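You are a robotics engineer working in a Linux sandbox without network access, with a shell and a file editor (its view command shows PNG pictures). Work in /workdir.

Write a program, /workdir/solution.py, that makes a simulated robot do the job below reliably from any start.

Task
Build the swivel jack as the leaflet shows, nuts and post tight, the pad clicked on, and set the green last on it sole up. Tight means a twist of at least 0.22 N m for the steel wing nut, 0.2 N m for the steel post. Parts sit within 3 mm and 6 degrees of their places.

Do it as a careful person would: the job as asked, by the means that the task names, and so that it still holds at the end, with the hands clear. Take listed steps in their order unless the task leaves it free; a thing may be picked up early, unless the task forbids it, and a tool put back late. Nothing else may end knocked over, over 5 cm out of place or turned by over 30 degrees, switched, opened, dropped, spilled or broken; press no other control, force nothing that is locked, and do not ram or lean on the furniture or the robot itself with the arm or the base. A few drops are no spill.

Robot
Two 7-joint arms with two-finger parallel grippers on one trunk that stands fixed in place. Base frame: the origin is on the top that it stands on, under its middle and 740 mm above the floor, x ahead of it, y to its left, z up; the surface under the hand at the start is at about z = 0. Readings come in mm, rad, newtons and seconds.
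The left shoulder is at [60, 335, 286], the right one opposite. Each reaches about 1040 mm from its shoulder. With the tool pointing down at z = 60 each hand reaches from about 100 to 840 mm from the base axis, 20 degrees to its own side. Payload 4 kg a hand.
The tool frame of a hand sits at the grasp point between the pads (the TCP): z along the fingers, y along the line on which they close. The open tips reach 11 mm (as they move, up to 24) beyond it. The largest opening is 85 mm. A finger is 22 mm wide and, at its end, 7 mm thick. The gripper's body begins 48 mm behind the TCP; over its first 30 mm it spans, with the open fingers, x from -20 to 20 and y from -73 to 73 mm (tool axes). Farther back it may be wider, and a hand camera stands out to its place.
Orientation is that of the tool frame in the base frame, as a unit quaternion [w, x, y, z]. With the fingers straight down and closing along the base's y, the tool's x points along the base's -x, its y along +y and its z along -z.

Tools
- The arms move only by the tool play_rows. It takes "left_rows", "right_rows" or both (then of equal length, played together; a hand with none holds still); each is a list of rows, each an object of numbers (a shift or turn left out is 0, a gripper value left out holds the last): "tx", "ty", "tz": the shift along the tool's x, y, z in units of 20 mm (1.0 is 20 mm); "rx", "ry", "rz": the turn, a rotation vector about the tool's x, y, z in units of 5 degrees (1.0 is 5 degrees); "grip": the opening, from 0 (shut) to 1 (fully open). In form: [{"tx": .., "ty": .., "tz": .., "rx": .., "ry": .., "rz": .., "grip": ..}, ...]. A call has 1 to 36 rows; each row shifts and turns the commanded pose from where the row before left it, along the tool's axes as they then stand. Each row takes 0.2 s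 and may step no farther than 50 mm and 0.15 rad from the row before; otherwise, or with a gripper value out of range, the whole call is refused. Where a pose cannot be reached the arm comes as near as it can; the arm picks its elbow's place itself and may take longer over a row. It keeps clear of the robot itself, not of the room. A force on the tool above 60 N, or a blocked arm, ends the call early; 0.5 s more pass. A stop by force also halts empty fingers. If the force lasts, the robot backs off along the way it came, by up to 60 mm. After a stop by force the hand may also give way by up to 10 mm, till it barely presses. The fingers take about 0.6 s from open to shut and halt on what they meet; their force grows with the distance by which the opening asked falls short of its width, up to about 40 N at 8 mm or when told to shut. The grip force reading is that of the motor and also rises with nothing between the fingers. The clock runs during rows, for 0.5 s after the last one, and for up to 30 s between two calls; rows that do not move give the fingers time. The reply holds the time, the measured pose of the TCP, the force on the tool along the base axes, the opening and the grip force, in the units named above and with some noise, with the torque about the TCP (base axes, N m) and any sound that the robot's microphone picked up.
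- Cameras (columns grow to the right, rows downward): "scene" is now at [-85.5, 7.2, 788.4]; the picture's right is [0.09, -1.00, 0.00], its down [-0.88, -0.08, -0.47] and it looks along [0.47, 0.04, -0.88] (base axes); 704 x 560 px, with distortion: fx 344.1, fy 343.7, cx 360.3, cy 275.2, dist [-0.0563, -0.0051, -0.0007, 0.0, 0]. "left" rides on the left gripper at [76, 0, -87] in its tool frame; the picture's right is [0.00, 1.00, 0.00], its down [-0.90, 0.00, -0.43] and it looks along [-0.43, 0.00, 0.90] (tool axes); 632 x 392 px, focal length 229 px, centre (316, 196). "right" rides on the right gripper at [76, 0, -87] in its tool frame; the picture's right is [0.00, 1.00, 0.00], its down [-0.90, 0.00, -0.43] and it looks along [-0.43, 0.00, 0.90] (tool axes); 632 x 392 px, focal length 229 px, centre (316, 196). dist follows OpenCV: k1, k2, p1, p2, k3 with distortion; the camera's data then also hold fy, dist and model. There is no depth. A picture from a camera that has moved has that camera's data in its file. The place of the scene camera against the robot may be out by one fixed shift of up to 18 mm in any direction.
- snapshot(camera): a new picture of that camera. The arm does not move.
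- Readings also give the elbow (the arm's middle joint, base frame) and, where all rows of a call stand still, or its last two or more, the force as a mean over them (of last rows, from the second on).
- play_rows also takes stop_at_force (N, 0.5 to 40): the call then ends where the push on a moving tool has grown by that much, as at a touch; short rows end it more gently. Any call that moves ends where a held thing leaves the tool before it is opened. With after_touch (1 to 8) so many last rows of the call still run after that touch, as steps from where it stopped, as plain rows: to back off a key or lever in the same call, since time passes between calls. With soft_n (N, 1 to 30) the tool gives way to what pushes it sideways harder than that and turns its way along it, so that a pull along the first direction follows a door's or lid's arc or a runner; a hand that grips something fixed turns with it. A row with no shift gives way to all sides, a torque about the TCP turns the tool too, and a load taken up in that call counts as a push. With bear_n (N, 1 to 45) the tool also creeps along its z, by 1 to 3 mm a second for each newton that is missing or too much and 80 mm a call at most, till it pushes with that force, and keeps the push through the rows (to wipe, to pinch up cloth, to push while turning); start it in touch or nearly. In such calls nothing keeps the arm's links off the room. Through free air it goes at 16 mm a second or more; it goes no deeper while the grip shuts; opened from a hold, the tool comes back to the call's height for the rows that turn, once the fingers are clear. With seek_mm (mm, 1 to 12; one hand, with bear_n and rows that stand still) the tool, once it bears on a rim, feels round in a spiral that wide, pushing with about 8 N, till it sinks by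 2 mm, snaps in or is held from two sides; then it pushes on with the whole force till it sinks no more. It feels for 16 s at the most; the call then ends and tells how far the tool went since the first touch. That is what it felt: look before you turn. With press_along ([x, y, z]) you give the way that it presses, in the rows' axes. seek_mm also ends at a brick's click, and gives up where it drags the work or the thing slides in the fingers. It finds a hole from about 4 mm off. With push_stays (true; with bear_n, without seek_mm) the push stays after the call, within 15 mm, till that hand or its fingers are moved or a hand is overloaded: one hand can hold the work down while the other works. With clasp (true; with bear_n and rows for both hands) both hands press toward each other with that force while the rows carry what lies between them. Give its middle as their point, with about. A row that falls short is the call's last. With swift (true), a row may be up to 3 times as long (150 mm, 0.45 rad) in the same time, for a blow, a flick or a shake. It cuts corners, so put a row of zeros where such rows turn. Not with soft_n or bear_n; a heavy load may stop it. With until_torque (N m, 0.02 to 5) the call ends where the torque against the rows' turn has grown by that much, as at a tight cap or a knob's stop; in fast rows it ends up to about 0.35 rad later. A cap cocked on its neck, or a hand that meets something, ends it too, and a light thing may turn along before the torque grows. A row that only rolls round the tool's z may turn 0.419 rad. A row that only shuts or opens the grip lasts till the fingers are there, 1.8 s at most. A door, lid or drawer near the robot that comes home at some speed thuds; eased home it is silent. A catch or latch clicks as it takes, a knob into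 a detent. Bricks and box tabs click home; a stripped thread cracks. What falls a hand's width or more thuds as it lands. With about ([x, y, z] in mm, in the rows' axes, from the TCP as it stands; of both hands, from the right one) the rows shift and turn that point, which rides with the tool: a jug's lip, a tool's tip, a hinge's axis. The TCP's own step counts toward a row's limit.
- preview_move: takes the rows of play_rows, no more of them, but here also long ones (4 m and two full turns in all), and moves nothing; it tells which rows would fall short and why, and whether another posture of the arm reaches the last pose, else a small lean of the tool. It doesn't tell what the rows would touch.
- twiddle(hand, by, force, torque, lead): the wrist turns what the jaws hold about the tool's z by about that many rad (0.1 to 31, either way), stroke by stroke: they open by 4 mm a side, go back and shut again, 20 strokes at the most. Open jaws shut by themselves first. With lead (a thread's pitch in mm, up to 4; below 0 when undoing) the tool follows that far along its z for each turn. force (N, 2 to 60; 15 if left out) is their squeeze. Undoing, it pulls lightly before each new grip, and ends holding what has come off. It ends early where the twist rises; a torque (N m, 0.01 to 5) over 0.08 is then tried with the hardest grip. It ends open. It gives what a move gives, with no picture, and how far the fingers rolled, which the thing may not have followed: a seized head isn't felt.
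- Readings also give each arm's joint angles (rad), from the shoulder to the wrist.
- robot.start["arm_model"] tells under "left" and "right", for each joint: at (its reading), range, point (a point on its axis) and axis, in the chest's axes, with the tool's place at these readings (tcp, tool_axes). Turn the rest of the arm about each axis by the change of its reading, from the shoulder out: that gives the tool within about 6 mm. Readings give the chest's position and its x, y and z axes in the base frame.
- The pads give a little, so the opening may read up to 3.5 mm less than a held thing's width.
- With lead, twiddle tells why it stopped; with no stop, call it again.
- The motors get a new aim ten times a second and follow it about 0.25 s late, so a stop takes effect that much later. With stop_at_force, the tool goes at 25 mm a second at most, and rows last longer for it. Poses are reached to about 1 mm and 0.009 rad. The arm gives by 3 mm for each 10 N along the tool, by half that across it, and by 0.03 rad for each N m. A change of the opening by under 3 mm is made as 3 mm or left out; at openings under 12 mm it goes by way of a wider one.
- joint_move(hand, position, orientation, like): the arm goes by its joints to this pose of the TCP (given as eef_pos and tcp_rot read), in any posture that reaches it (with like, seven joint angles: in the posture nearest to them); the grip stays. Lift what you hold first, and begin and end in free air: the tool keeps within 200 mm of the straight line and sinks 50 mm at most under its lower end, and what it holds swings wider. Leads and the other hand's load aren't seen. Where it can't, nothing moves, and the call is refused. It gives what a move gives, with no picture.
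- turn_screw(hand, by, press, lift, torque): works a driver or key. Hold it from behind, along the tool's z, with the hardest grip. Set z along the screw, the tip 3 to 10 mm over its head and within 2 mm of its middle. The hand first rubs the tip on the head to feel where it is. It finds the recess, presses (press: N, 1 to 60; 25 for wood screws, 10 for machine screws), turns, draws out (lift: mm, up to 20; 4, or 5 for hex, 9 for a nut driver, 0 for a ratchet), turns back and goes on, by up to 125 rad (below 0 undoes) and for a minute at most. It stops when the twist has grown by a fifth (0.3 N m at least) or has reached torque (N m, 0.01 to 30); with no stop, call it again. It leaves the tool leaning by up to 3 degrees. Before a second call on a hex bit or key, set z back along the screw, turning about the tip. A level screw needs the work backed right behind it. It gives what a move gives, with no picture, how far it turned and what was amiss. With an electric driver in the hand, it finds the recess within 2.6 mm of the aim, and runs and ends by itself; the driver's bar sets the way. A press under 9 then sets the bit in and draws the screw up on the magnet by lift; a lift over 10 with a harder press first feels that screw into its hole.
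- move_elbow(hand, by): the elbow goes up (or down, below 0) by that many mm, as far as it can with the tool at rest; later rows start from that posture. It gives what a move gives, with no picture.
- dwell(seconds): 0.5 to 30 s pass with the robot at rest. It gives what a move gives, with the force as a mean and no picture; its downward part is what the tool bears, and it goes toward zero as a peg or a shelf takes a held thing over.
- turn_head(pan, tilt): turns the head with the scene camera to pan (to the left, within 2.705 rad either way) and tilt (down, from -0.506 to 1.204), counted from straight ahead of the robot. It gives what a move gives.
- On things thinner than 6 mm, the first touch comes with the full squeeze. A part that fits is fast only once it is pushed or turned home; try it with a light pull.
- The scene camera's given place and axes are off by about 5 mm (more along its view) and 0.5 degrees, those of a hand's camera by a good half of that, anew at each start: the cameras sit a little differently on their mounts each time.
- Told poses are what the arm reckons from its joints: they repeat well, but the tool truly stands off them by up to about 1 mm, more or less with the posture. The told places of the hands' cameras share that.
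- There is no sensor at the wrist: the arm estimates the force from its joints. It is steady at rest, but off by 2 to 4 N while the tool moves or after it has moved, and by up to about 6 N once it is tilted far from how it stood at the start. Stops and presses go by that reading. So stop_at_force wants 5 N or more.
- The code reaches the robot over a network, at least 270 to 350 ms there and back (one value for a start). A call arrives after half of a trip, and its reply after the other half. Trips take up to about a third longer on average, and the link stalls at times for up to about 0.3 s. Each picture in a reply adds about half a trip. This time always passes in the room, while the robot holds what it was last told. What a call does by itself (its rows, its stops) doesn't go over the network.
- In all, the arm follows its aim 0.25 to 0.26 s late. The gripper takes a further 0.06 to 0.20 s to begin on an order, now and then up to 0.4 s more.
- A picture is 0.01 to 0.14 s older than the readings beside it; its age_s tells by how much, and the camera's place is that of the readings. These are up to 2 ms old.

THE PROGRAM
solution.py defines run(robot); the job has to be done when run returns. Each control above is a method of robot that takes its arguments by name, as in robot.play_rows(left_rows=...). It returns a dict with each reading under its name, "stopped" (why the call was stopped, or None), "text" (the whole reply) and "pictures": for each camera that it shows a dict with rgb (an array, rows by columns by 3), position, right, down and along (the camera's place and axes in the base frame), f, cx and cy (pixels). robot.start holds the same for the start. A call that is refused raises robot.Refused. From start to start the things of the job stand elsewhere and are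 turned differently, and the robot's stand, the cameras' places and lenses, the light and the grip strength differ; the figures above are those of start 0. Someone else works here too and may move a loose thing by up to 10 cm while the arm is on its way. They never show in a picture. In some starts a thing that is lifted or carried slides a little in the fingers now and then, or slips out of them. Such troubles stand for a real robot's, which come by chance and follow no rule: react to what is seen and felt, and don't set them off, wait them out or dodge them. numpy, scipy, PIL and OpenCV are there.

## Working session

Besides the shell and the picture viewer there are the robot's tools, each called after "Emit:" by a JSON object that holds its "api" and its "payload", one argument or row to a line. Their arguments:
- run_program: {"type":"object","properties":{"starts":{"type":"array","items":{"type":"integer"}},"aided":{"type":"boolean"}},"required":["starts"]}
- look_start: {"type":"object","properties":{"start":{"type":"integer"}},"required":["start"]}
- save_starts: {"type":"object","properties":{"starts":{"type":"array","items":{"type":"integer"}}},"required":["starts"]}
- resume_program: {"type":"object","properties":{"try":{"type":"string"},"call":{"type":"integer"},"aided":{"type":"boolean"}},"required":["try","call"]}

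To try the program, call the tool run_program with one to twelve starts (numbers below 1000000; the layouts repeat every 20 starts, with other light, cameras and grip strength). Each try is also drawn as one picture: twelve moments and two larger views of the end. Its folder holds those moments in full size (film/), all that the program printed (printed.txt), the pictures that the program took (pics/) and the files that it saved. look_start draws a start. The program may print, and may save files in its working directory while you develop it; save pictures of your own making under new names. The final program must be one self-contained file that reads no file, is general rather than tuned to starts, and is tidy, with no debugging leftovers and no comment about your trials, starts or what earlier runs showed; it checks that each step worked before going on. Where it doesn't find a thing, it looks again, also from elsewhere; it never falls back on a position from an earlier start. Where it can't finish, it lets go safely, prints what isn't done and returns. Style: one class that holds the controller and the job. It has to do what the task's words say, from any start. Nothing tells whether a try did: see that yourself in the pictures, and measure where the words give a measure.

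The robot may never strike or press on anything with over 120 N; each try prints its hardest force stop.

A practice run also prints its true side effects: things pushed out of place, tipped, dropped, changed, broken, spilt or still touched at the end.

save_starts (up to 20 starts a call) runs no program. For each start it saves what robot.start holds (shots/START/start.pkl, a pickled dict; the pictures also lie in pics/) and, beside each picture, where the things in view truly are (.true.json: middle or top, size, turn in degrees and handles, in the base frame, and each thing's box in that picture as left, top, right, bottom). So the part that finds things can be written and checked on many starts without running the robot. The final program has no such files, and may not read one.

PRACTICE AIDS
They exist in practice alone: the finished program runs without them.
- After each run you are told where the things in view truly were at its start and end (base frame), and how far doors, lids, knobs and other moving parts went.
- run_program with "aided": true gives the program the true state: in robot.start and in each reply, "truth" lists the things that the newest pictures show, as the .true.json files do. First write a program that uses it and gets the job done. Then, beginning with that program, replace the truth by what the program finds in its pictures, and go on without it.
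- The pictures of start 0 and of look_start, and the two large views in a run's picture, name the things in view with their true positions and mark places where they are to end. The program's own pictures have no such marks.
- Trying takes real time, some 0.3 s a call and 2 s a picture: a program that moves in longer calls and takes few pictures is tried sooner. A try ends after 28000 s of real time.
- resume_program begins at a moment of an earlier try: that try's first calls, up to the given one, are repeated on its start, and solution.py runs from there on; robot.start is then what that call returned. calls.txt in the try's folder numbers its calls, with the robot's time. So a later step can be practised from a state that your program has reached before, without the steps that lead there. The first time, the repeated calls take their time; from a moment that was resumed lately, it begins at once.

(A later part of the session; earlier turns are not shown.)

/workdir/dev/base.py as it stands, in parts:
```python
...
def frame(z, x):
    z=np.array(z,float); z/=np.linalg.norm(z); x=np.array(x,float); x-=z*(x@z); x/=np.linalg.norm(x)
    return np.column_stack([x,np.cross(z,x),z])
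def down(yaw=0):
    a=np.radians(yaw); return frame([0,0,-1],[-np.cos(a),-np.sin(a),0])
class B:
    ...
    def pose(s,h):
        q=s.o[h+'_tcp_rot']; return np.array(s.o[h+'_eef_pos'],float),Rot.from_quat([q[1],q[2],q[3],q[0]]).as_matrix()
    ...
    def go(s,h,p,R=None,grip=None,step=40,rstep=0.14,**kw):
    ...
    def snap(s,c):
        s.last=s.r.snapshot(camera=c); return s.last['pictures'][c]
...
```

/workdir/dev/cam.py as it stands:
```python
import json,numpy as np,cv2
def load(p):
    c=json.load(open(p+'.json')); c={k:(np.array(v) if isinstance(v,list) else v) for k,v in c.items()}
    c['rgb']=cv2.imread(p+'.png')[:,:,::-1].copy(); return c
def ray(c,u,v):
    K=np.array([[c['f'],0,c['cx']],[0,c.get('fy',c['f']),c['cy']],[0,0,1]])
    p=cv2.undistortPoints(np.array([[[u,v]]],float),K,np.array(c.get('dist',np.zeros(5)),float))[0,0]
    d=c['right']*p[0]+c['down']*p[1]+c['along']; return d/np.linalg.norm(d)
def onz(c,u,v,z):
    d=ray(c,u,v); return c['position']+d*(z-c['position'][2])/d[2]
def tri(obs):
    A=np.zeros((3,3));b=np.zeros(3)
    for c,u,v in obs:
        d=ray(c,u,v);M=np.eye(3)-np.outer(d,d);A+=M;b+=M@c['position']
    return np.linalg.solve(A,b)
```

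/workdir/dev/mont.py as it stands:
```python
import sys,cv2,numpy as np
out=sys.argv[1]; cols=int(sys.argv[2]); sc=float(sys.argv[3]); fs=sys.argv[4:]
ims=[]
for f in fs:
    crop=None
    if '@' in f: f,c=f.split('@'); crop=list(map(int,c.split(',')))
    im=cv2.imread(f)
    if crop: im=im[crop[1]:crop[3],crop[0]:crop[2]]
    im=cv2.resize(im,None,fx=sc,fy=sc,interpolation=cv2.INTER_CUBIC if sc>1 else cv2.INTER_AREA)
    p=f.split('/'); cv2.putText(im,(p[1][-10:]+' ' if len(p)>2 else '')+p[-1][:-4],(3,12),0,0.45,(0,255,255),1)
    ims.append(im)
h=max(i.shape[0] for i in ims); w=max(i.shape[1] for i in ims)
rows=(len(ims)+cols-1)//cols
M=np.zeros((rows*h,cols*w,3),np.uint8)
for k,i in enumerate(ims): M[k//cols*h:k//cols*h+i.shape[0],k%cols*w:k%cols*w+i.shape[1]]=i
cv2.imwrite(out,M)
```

View /workdir/view/a.png

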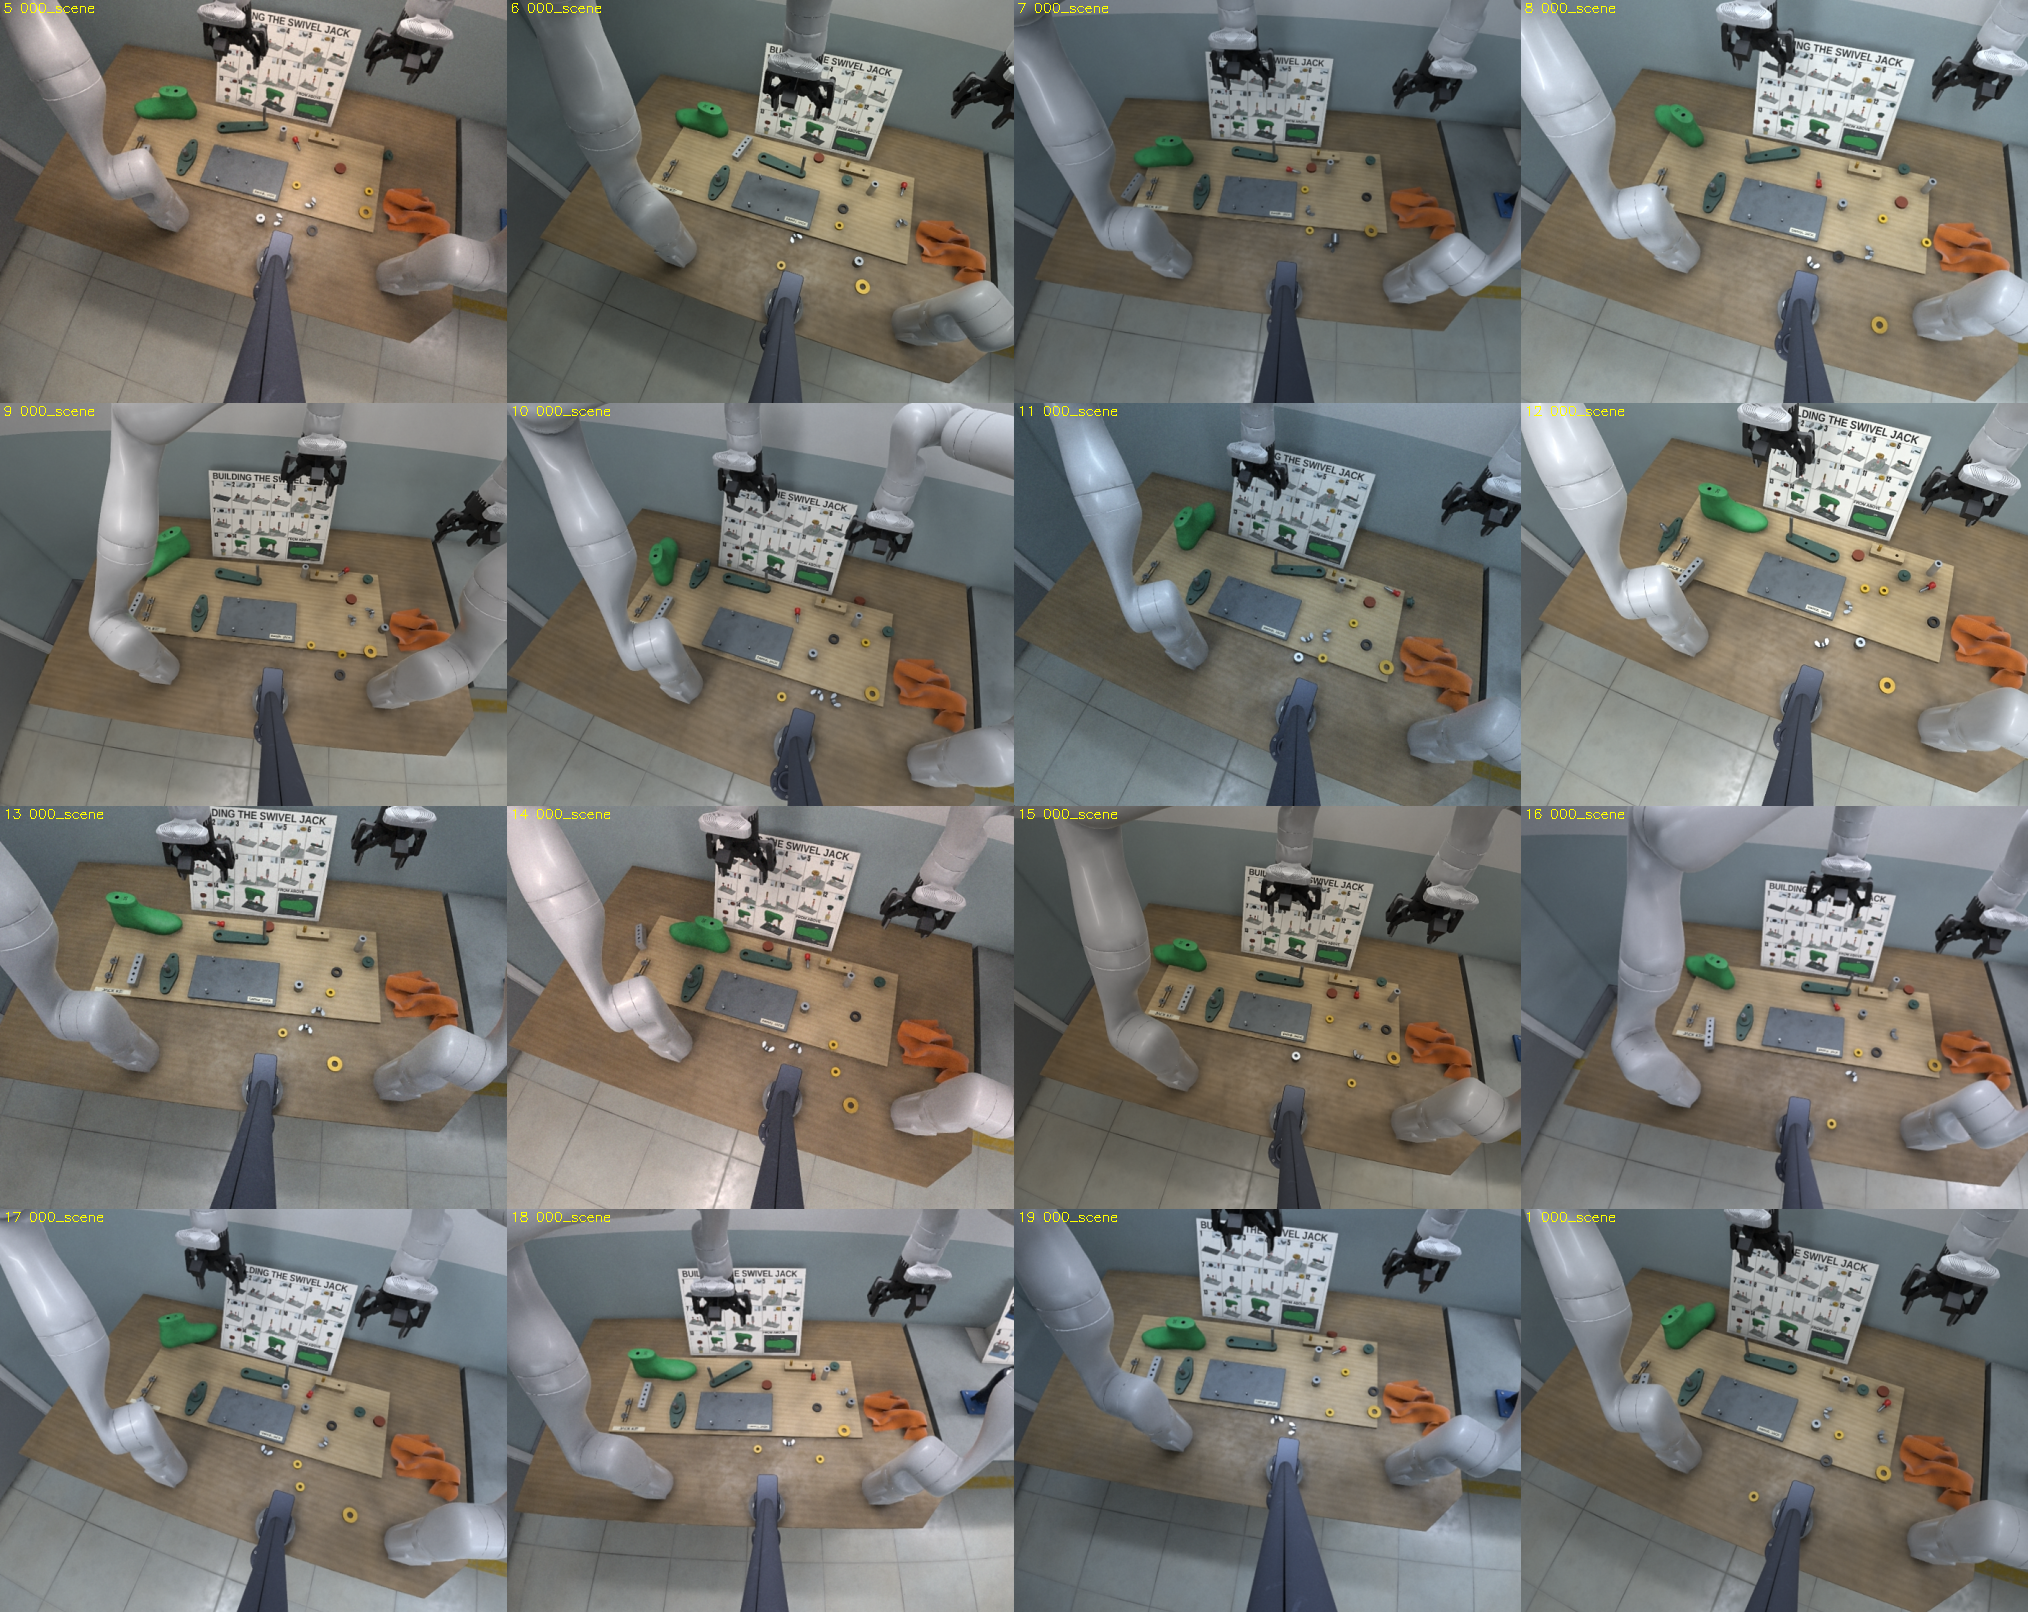

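```bash
cd /workdir; cat > dev/kin.py <<'E'
def zyz(M):
    b=np.arccos(np.clip(M[...,2,2],-1,1)); a=np.arctan2(M[...,1,2],M[...,0,2]); c=np.arctan2(M[...,2,1],-M[...,2,0])
    one=np.stack([a,b,c],-1); two=np.stack([a+np.pi,-b,c+np.pi],-1)
    return (np.stack([one,two],-2)+np.pi)%(2*np.pi)-np.pi
LIM=np.array([[-3.054,3.054],[-2.199,2.199],[-3.054,3.054],[0.035,2.53],[-3.054,3.054],[-2.042,2.042],[-3.054,3.054]])
def ik(h,p,R,sw=np.radians(np.arange(-80,81,10.))):
    sg=1 if h=='left' else -1
    S=np.array([60,335*sg,286.]); a,b=420.8,314.4
    W=p-R[:,2]*309.5; d=np.linalg.norm(W-S); u=(W-S)/d
    if not 200<d<a+b-1: return np.zeros((0,7)),np.zeros((0,3))
    al=(a*a-b*b+d*d)/(2*d); r=np.sqrt(a*a-al*al)
    v=np.array([0,0,1.])-u*u[2]; v/=np.linalg.norm(v); w=np.cross(u,v)
    E=S+u*al+r*(np.cos(sw)[:,None]*v+np.sin(sw)[:,None]*w)
    zu=(E-S)/a; zf=(W-E)/b; y=np.cross(zu,zf); y/=np.linalg.norm(y,axis=1)[:,None]
    Ru=np.stack([np.cross(y,zu),y,zu],-1); Rf=np.stack([np.cross(y,zf),y,zf],-1)
    A=zyz(Ru); Bq=zyz(Rf.transpose(0,2,1)@R@np.diag([-1,-1,1.]))
    Q=np.zeros((len(sw),2,2,7)); Q[...,:3]=A[:,:,None]; Q[...,3]=np.arccos(zu[0]@zf[0]); Q[...,4:]=Bq[:,None]
    Q=Q.reshape(-1,7)*[-sg,1,sg,1,sg,1,sg]
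    return Q,np.repeat(E,4,0)
def best(b,h,p,R):
    Q,E=ik(h,np.array(p,float),R)
    m=np.minimum(Q-LIM[:,0],LIM[:,1]-Q); m[:,3]+=.25
    q0=np.array(b.o[h+'_joint angles'])
    c=np.abs(Q-q0).sum(1)*.2-E[:,2]/100+(np.maximum(0,.4-m)**2).sum(1)*20+1e3*(m.min(1)<0)+5*(Q[:,1]<0)
    return Q[np.argmin(c)]
def jm(b,h,p,R):
    q=best(b,h,p,R); t=b.o['time_s']
    try: b.o=b.r.joint_move(hand=h,position=[float(x) for x in p],orientation=np.roll(Rot.from_matrix(R).as_quat(),1).tolist(),like=q.tolist())
    except b.r.Refused as e: print('REFUSED',h,p,q.round(2),e); return False
    p1,R1=b.pose(h)
    print(h,'jm',np.round(p),'err',(p1-p).round(1),np.degrees(Rot.from_matrix(R1@R.T).as_rotvec()).round(1),q.round(2),(b.o[h+'_joint angles']-q).round(2),b.o['stopped'],round(b.o['time_s']-t,1)); return True
E
cat dev/base.py dev/kin.py > solution.py; cat >> solution.py <<'E'
def run(robot):
    np.set_printoptions(suppress=True,linewidth=200)
    b=B(robot); L='left';Rr='right'
    jm(b,L,[350,170,200],down(0))
    jm(b,Rr,[350,-120,220],frame([0,1,-.1],[0,0,1]))
    b.snap(Rr)
    jm(b,L,[350,120,200],down(90)); b.snap(Rr)
    b.go(L,b.pose(L)[0],grip=40); b.go(L,b.pose(L)[0]); print(b.o['left_gripper_width']); b.snap(Rr); b.snap(L)
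    b.go(L,b.pose(L)[0],grip=0); b.go(L,b.pose(L)[0]); print(b.o['left_gripper_width']); b.snap(Rr); b.snap(L)
    jm(b,L,[350,120,200],down(0)); b.snap(Rr)
    jm(b,L,[350,120,120],down(0)); b.snap(Rr)
    b.go(L,[350,120,250],grip=85)
    jm(b,L,[250,650,300],down(60))
    jm(b,Rr,[300,-100,220],frame([-1,.3,-.4],[0,0,1])); b.snap(Rr)
    jm(b,Rr,[330,-200,300],down(0))
    jm(b,Rr,[250,-650,300],down(-60)); b.snap('scene')
    jm(b,L,[120,230,250],frame([-.4,-1,-.5],[0,0,1])); b.snap(L)
    jm(b,L,[250,50,250],frame([-1,-.4,-.5],[0,0,1])); b.snap(L)
    jm(b,L,[350,120,250],down(0))
    for p in ([150,-100,200],[120,-200,200],[40,-180,150],[15,-203,100]):
        jm(b,L,p,down(-60))
    b.snap('scene')
E
```

```text
(no output)
```

Emit:
{"api": "run_program", "payload": {
  "starts": [0],
  "aided": true
}}

```text
start 0: the program ran to its end; ended at 80 s after 34 calls; force stops 0; side effects: none; picture: runs/006_start0/film.png
truly, at the start (base frame, mm): spindle foot middle [253.0, 258.0, 40.0], turned -90.0 degrees; steel washer middle [223.0, 435.0, 22.0], turned -90.0 degrees; steel washer middle [273.0, 435.0, 22.0], turned -90.0 degrees; index block middle [284.0, 389.0, 25.0], turned 85.0 degrees; brass bearing ring middle [174.0, -301.0, 16.0], turned -48.0 degrees; swivel arm middle [398.0, 169.0, 63.0], turned 105.0 degrees; black collar middle [276.0, -253.0, 16.0], turned 170.0 degrees; brass last pin middle [438.0, -127.0, 33.0], turned -90.0 degrees; red index pin middle [484.0, -180.0, 26.0], turned 165.0 degrees; long toe sleeve middle [491.0, -234.0, 29.0], turned 31.0 degrees; yellow spacer middle [233.0, -118.0, 17.0], turned -162.0 degrees; yellow spacer middle [334.0, -100.0, 17.0], turned -7.0 degrees; toe saddle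 middle [447.0, -74.0, 23.0], turned -14.0 degrees; green last middle [441.0, 410.0, 66.0], turned 121.0 degrees; steel wing nut middle [184.0, -101.0, 21.0], turned 176.0 degrees; steel wing nut middle [342.0, -334.0, 21.0], turned -126.0 degrees
truly, at the end (base frame, mm): spindle foot middle [253.0, 258.0, 40.0], turned -90.0 degrees; brass bearing ring middle [174.0, -301.0, 16.0], turned -48.0 degrees; black collar middle [276.0, -253.0, 16.0], turned 170.0 degrees; brass last pin middle [438.0, -127.0, 33.0], turned -90.0 degrees; red index pin middle [484.0, -180.0, 26.0], turned 165.0 degrees; long toe sleeve middle [491.0, -234.0, 29.0], turned 31.0 degrees; green last middle [441.0, 410.0, 66.0], turned 121.0 degrees; steel wing nut middle [184.0, -101.0, 21.0], turned 176.0 degrees; steel wing nut middle [342.0, -334.0, 21.0], turned -126.0 degrees; steel post middle [129.0, -88.0, 14.0], turned -47.0 degrees; rubber toe pad middle [419.0, -251.0, 18.0], turned 120.0 degrees; near heel margin middle [283.0, -823.0, 186.0], turned to 77.1 degrees (shut 0.0, open 80.0); far heel margin middle [342.0, -823.0, 186.0], turned to 74.5 degrees (shut 0.0, open 80.0); orange flannel middle [254.0, -491.0, 19.0], its own corners [[168.0, -495.0, 1.0], [262.0, -559.0, 2.0], [357.0, -492.0, 2.0], [191.0, -403.0, 5.0]], 30% lying open; jack bed middle [251.0, 63.0, 30.0], turned -90.0 degrees; jack kit board middle [323.0, 63.0, 15.0], turned -90.0 degrees
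truly, parts that move: near heel margin turns from 0 (shut) to 80 (open) degrees: 77.1 at the start, 77.1 to 77.1 on the way, 77.1 at the end; far heel margin turns from 0 (shut) to 80 (open) degrees: 74.5 at the start, 74.5 to 74.5 on the way, 74.5 at the end
left jm [350 170 200] err [ 0.1  0.  -0.3] [0.1 0.1 0. ] [-0.03  0.24 -0.66  2.02  0.18  0.94  2.42] [-0.04  0.02 -0.03 -0.01  0.02  0.   -0.  ] None 2.2
right jm [ 350 -120  220] err [-0.1 -0.3 -0.1] [-0.1 -0.1  0.1] [-0.31  0.85 -0.    2.33  1.88 -1.46  0.03] [-0.   -0.    0.02 -0.01  0.02 -0.02 -0.  ] None 11.7
left jm [350 120 200] err [ 0.4  0.3 -0.4] [ 0.1 -0.1 -0.2] [ 0.2   0.29 -0.55  1.94  0.18  0.96  0.74] [ 0.02  0.01  0.04 -0.   -0.01 -0.01  0.03] None 6.5
40.4
0.0
left jm [350 120 200] err [ 0.  -0.4  0.2] [-0.2  0.   0.3] [ 0.2   0.29 -0.55  1.94  0.18  0.96  2.31] [-0.04  0.01 -0.04 -0.    0.02 -0.   -0.  ] None 6.7
left jm [350 120 120] err [-0.1 -0.3 -0.4] [-0.1  0.2 -0.2] [ 0.33  0.42 -0.4   2.06  0.25  0.7   2.24] [-0.03  0.01 -0.02 -0.    0.02  0.    0.  ] None 2.4
left jm [250 650 300] err [-0.3  0.4 -0.4] [-0.1  0.1  0. ] [-2.    0.39 -1.36  1.71  0.39  1.36  2.67] [ 0.06  0.04  0.06 -0.04  0.03  0.01  0.  ] None 6.5
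right jm [ 300 -100  220] err [ 0.6 -0.2  0.3] [ 0.  -0.1 -0.1] [ 0.15  0.88 -0.23  1.51  2.66 -1.79 -0.53] [ 0.01 -0.    0.03 -0.   -0.   -0.01  0.02] None 3.2
right jm [ 330 -200  300] err [ 0.2 -0.4  0.3] [ 0.3  0.  -0.2] [ 1.76  0.47  1.82  1.88  2.68 -1.41  0.17] [ 0.05  0.01  0.12  0.03  0.   -0.03  0.07] None 7.0
right jm [ 250 -650  300] err [ 0.1 -0.3 -0.3] [-0.2 -0.1 -0. ] [-0.02  0.5   1.52  1.71  2.63 -1.43  0.57] [ 0.03 -0.05  0.02  0.02  0.04  0.01 -0.02] None 5.6
REFUSED left [120, 230, 250] [-1.39  0.45 -0.82  2.52 -0.36  1.26  2.69] it found no way there; nothing moved
left jm [250  50 250] err [ 0.3 -0.4  0. ] [-0.1 -0.1 -0.1] [ 0.21  0.71 -0.26  1.69 -0.6   1.63  2.52] [-0.04  0.01 -0.04 -0.    0.03 -0.01 -0.01] None 7.9
left jm [350 120 250] err [ 0.  -0.3  0.2] [ 0.1  0.1 -0.1] [0.64 0.19 0.   1.84 0.   1.11 2.5 ] [-0.05 -0.   -0.04  0.01  0.01  0.    0.01] None 3.3
left jm [ 150 -100  200] err [-0.3  0.2 -0.4] [ 0.1 -0.1 -0.2] [ 1.11  0.45 -0.37  1.68  0.18  1.05  2.65] [-0.01  0.   -0.01  0.01  0.01 -0.01 -0.  ] None 2.3
left jm [ 120 -200  200] err [-0.2 -0.6  0.1] [ 0.   0.  -0.1] [ 1.31  0.64 -0.27  1.33  0.17  1.2   2.6 ] [-0.01  0.   -0.02  0.01  0.01 -0.01 -0.  ] None 1.9
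left jm [  40 -180  150] err [-0.6  0.3  0.5] [-0.2 -0.1 -0. ] [ 1.44  0.65 -0.28  1.5   0.19  1.03  2.42] [ 0.02 -0.01  0.04  0.02 -0.02 -0.02  0.02] None 1.6
left jm [  15 -203  100] err [-0.6 -0.3 -0.7] [ 0.1 -0.1 -0.1] [ 1.51  0.76 -0.25  1.45  0.21  0.95  2.37] [ 0.01 -0.    0.01  0.01 -0.01 -0.01  0.01] None 1.3
```

```bash
cd /workdir; R=$(ls -d runs/* | tail -1); python3 dev/mont.py view/a.png 3 1.05 $(ls $R/pics/*.png | tail -n +4)
```

```text
(no output)
```

View /workdir/view/a.png

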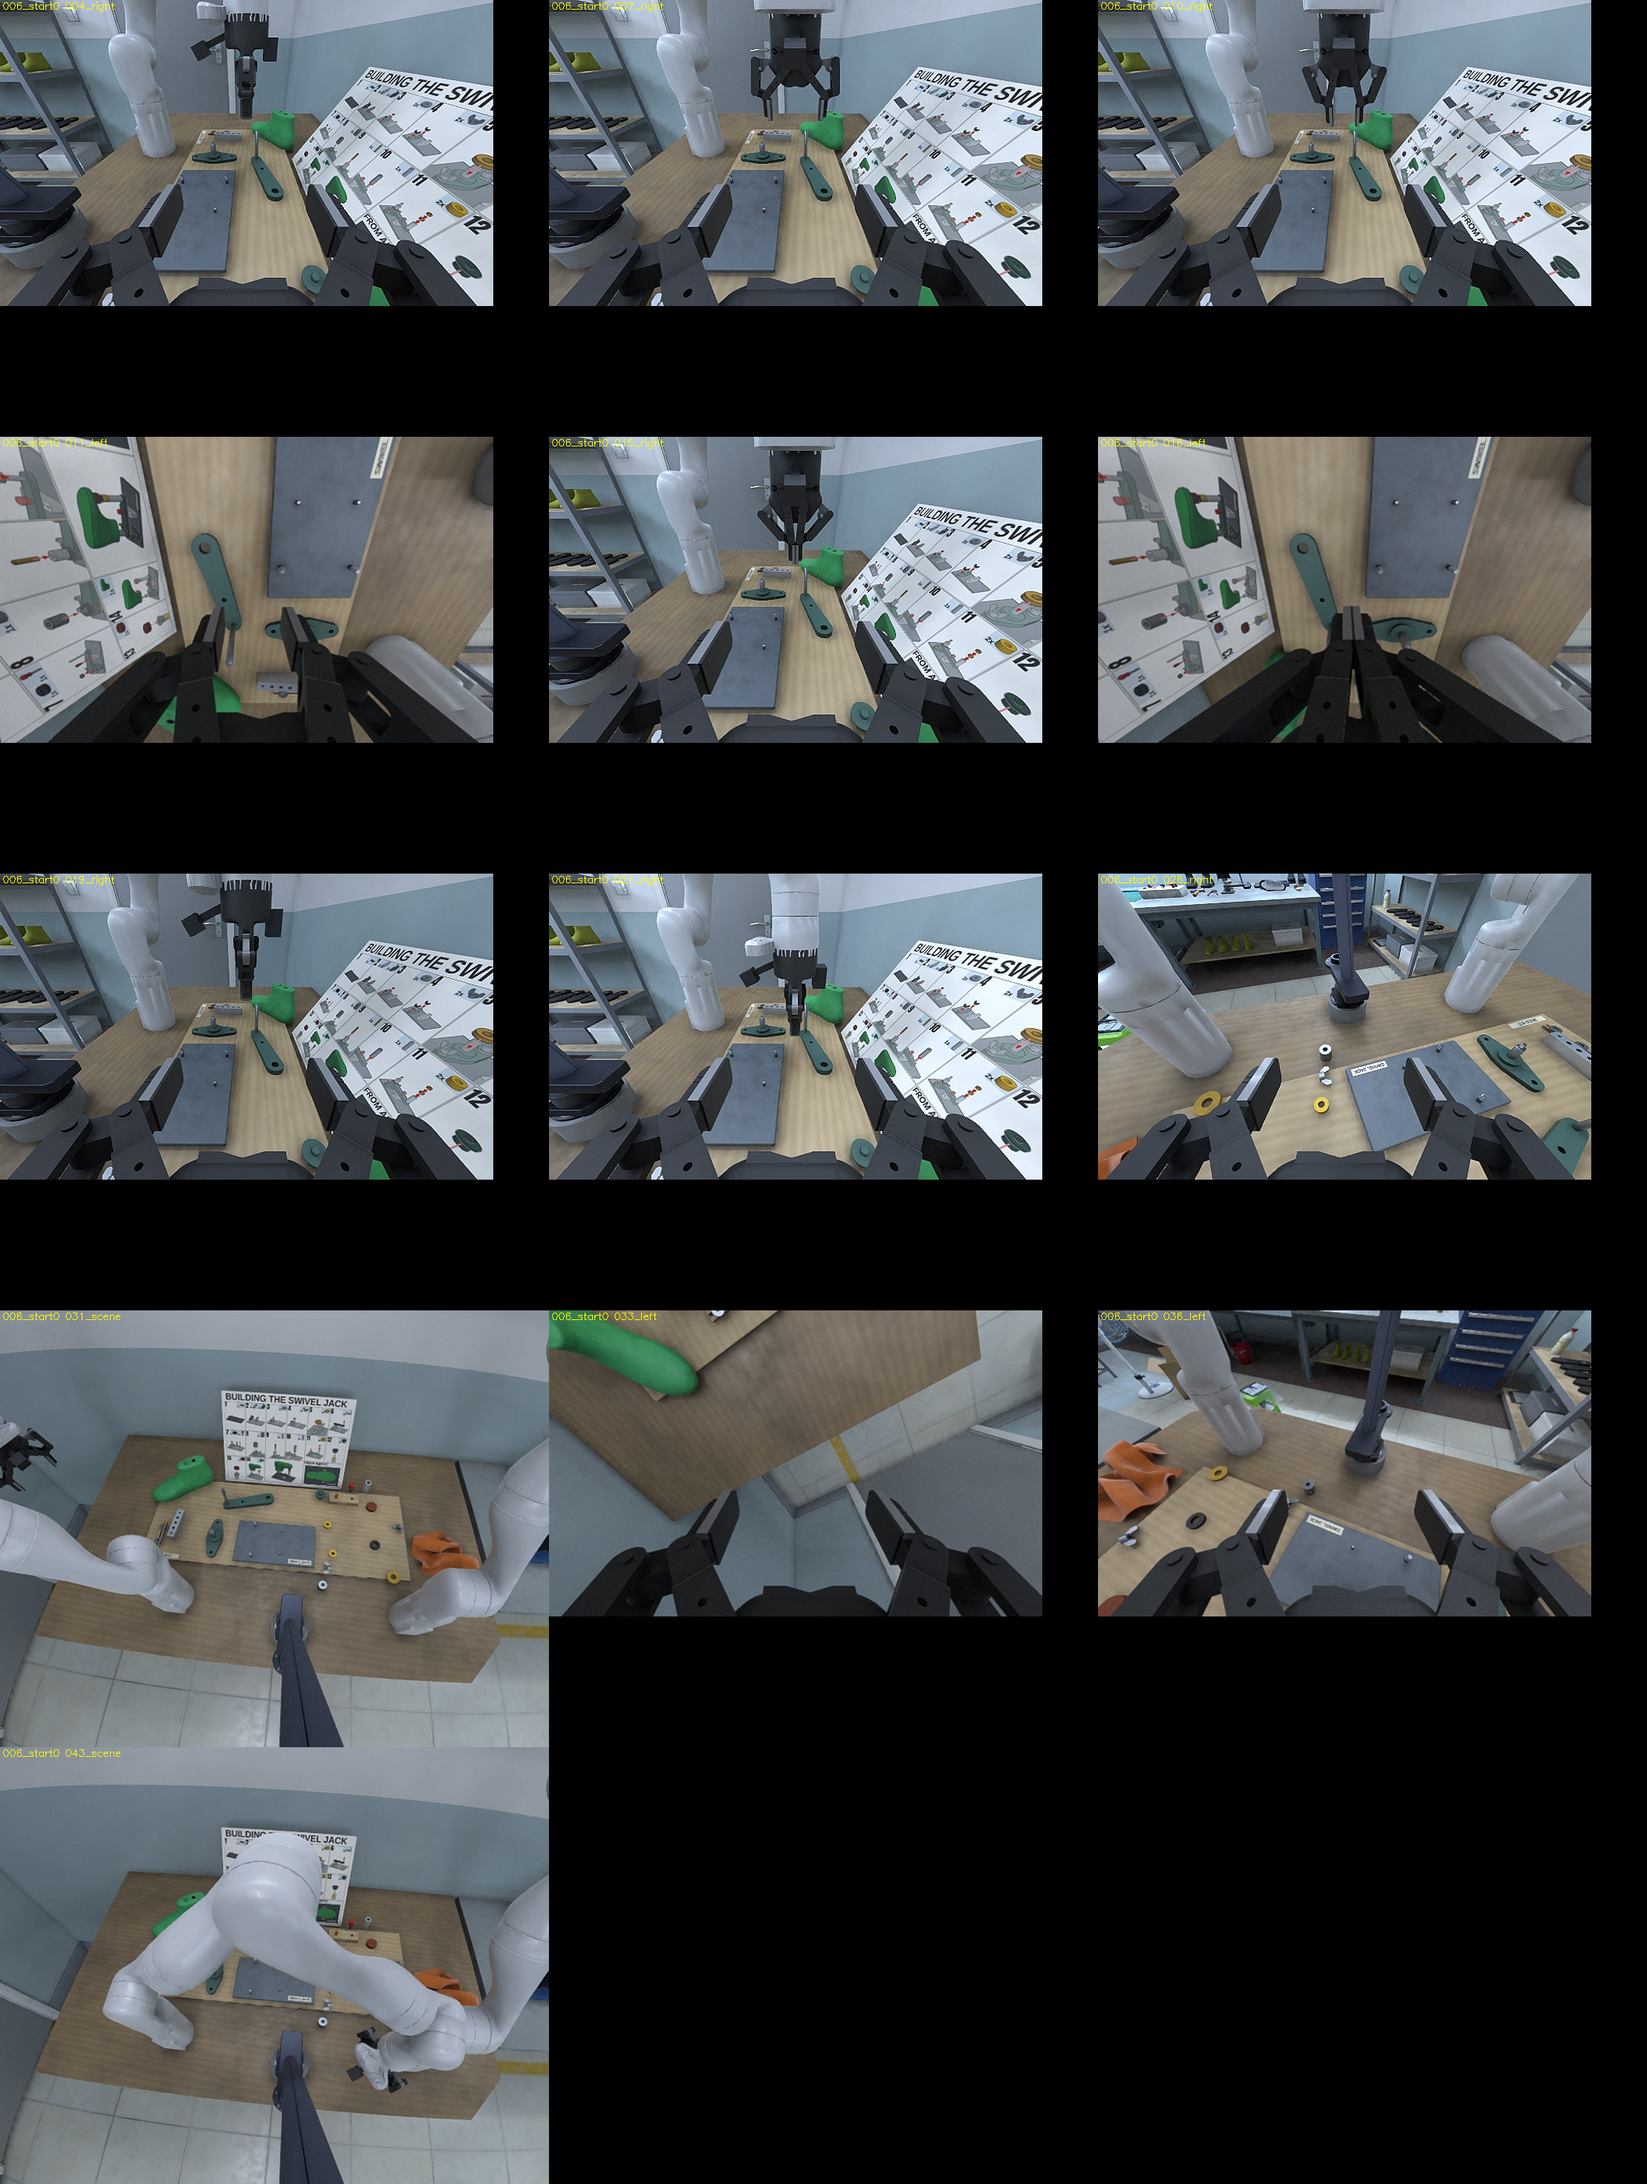

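```bash
cd /workdir; cat >> dev/cam.py <<'E'
def proj(c,P):
    P=np.asarray(P,float)-c['position']; z=P@c['along']
    return np.stack([P@c['right']/z*c['f']+c['cx'],P@c['down']/z*c['f']+c['cy']],-1)
def ortho(c,o,u,v,ur,vr,S=4,grid=10,gain=1.0):
    """resample the plane o+a*u+b*v; a to the right, b upward"""
    o,u,v=[np.array(x,float) for x in (o,u,v)]
    A,B=np.meshgrid(np.arange(ur[0]*S,ur[1]*S)/S,np.arange(vr[1]*S,vr[0]*S,-1)/S)
    p=proj(c,o+A[...,None]*u+B[...,None]*v).astype('f4')-0.5
    im=cv2.remap(c['rgb'],p[...,0],p[...,1],cv2.INTER_CUBIC)[:,:,::-1]
    im=(255*(im/255.)**(1/gain)).astype('u1').copy()
    if grid:
        ov=im.copy()
        for a in range(int(np.ceil(ur[0]/grid))*grid,int(ur[1]),grid):
            x=int((a-ur[0])*S); cv2.line(ov,(x,0),(x,im.shape[0]),(0,0,255) if a==0 else (0,255,255),1)
            if a%(2*grid)==0: cv2.putText(im,str(a),(x+1,11),0,.4,(255,255,255),1); cv2.putText(ov,str(a),(x+1,11),0,.4,(255,255,255),1)
        for b in range(int(np.ceil(vr[0]/grid))*grid,int(vr[1]),grid):
            y=int((vr[1]-b)*S); cv2.line(ov,(0,y),(im.shape[1],y),(0,0,255) if b==0 else (0,255,255),1)
            if b%(2*grid)==0: cv2.putText(im,str(b),(1,y-1),0,.4,(255,255,255),1); cv2.putText(ov,str(b),(1,y-1),0,.4,(255,255,255),1)
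        im=cv2.addWeighted(im,.75,ov,.25,0)
    return im
E
python3 -c "
import sys;sys.path.append('dev')
from cam import *
R='runs/006_start0/pics/'
a=[ortho(load(R+n+'_right'),o,[1,0,0],[0,0,1],(-110,90),(-35,215),2.5,gain=1.6) for n,o in (('021',(350,120,120)),('007',(350,120,200)),('010',(350,120,200)),('015',(350,120,200)))]
top=np.hstack(a)
b=[ortho(load(R+'004_right'),(0,0,0),[1,0,0],[0,0,1],(-100,150),(-10,250),2.5,20,1.6),ortho(load(R+'028_right'),(0,0,0),[.3,.95,0],[0,0,1],(-130,130),(-10,250),2.5,20,1.6),ortho(load(R+'036_left'),(0,0,0),[-.2,.98,0],[0,0,1],(-145,145),(-10,250),2.5,20,1.6)]
cv2.imwrite('view/a.png',np.vstack([top,np.hstack(b)]))
"
```

```text
Traceback (most recent call last):
  File "<string>", line 7, in <module>
    b=[ortho(load(R+'004_right'),(0,0,0),[1,0,0],[0,0,1],(-100,150),(-10,250),2.5,20,1.6),ortho(load(R+'028_right'),(0,0,0),[.3,.95,0],[0,0,1],(-130,130),(-10,250),2.5,20,1.6),ortho(load(R+'036_left'),(0,0,0),[-.2,.98,0],[0,0,1],(-145,145),(-10,250),2.5,20,1.6)]
                                                                                                ~~~~^^^^^^^^^^^^^^^
  File "/workdir/dev/cam.py", line 3, in load
    c=json.load(open(p+'.json')); c={k:(np.array(v) if isinstance(v,list) else v) for k,v in c.items()}
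                ~~~~^^^^^^^^^^^
FileNotFoundError: [Errno 2] No such file or directory: 'runs/006_start0/pics/028_right.json'
```

View /workdir/view/a.png

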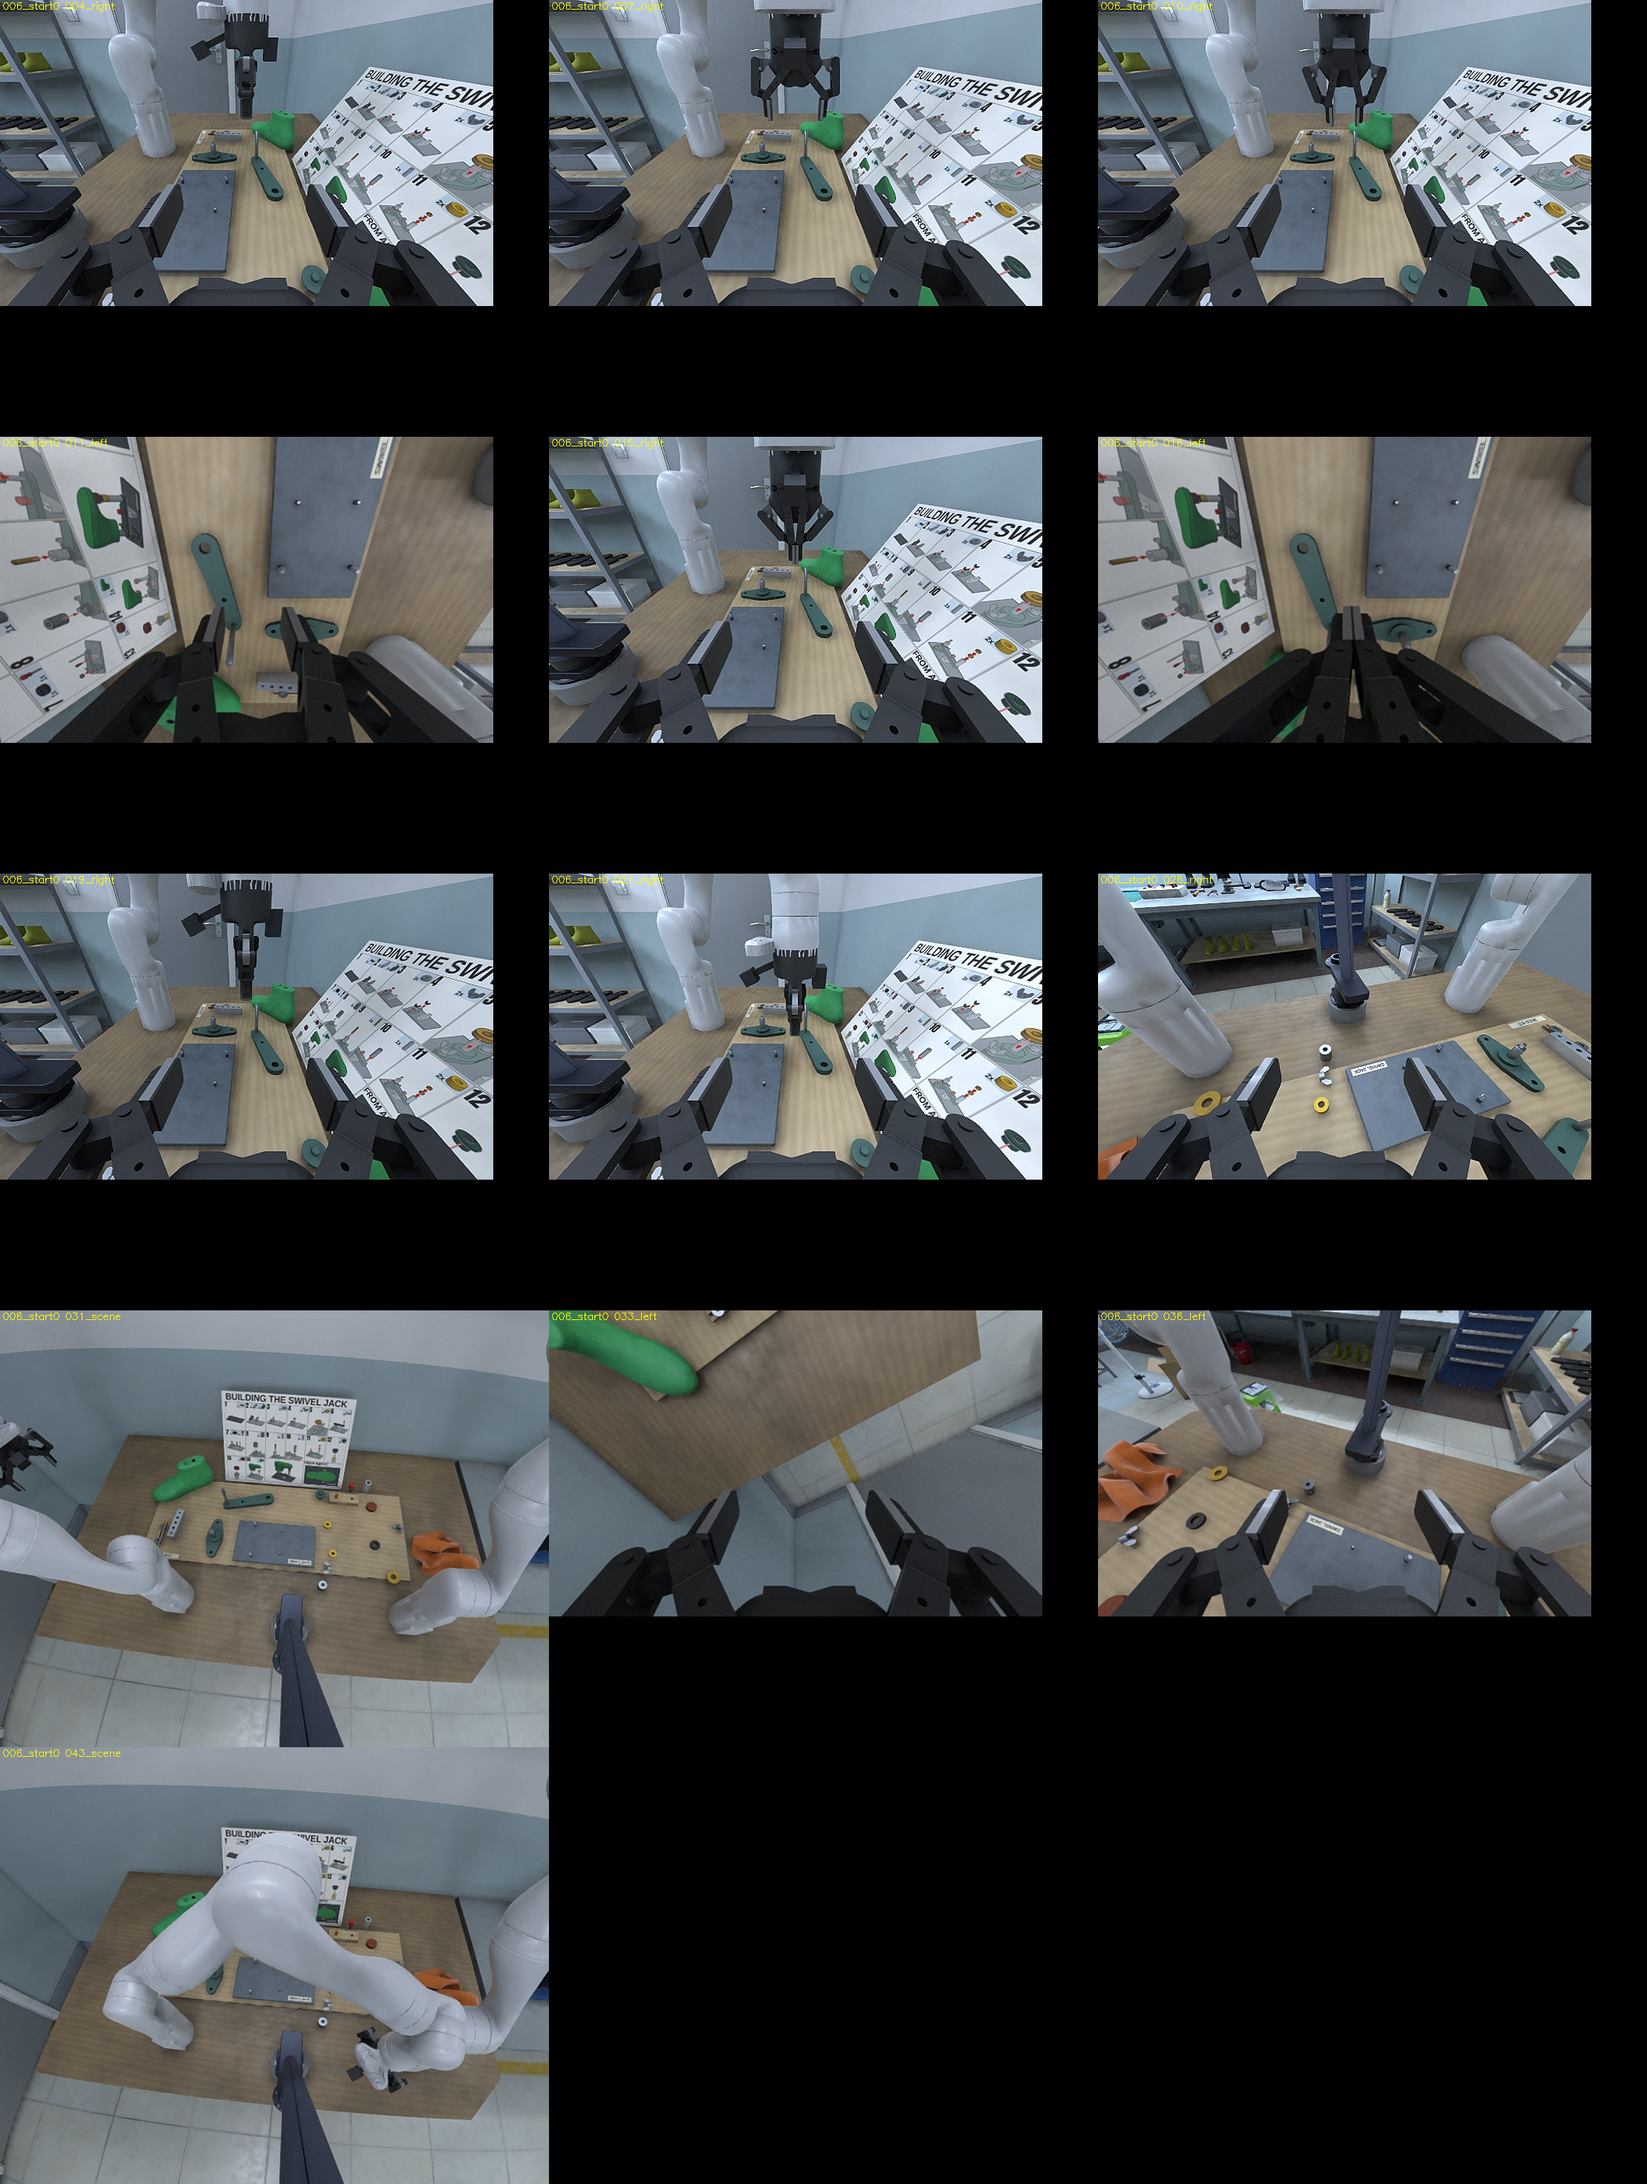

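```bash
cd /workdir; rm view/a.png; ls runs/006_start0/pics/*right.png | xargs -n1 basename | tr '\n' ' '; python3 -c "
import sys,glob;sys.path.append('dev')
from cam import *
R='runs/006_start0/pics/'
a=[ortho(load(R+n+'_right'),o,[1,0,0],[0,0,1],(-110,90),(-35,215),2,gain=1.6) for n,o in (('021',(350,120,120)),('007',(350,120,200)),('010',(350,120,200)),('015',(350,120,200)))]
top=np.hstack(a)
l=sorted(glob.glob(R+'*right.png'))[-1][:-4]
b=[ortho(load(R+'004_right'),(0,0,0),[1,0,0],[0,0,1],(-100,150),(-10,200),2,20,1.6),ortho(load(l),(0,0,0),[.3,.95,0],[0,0,1],(-130,130),(-10,200),2,20,1.6),ortho(load(R+'036_left'),(0,0,0),[-.2,.98,0],[0,0,1],(-145,145),(-10,200),2,20,1.6)]
cv2.imwrite('view/a.png',np.vstack([top,np.hstack(b)]))
"
```

```text
000_right.png 004_right.png 007_right.png 010_right.png 015_right.png 019_right.png 021_right.png 026_right.png 
```

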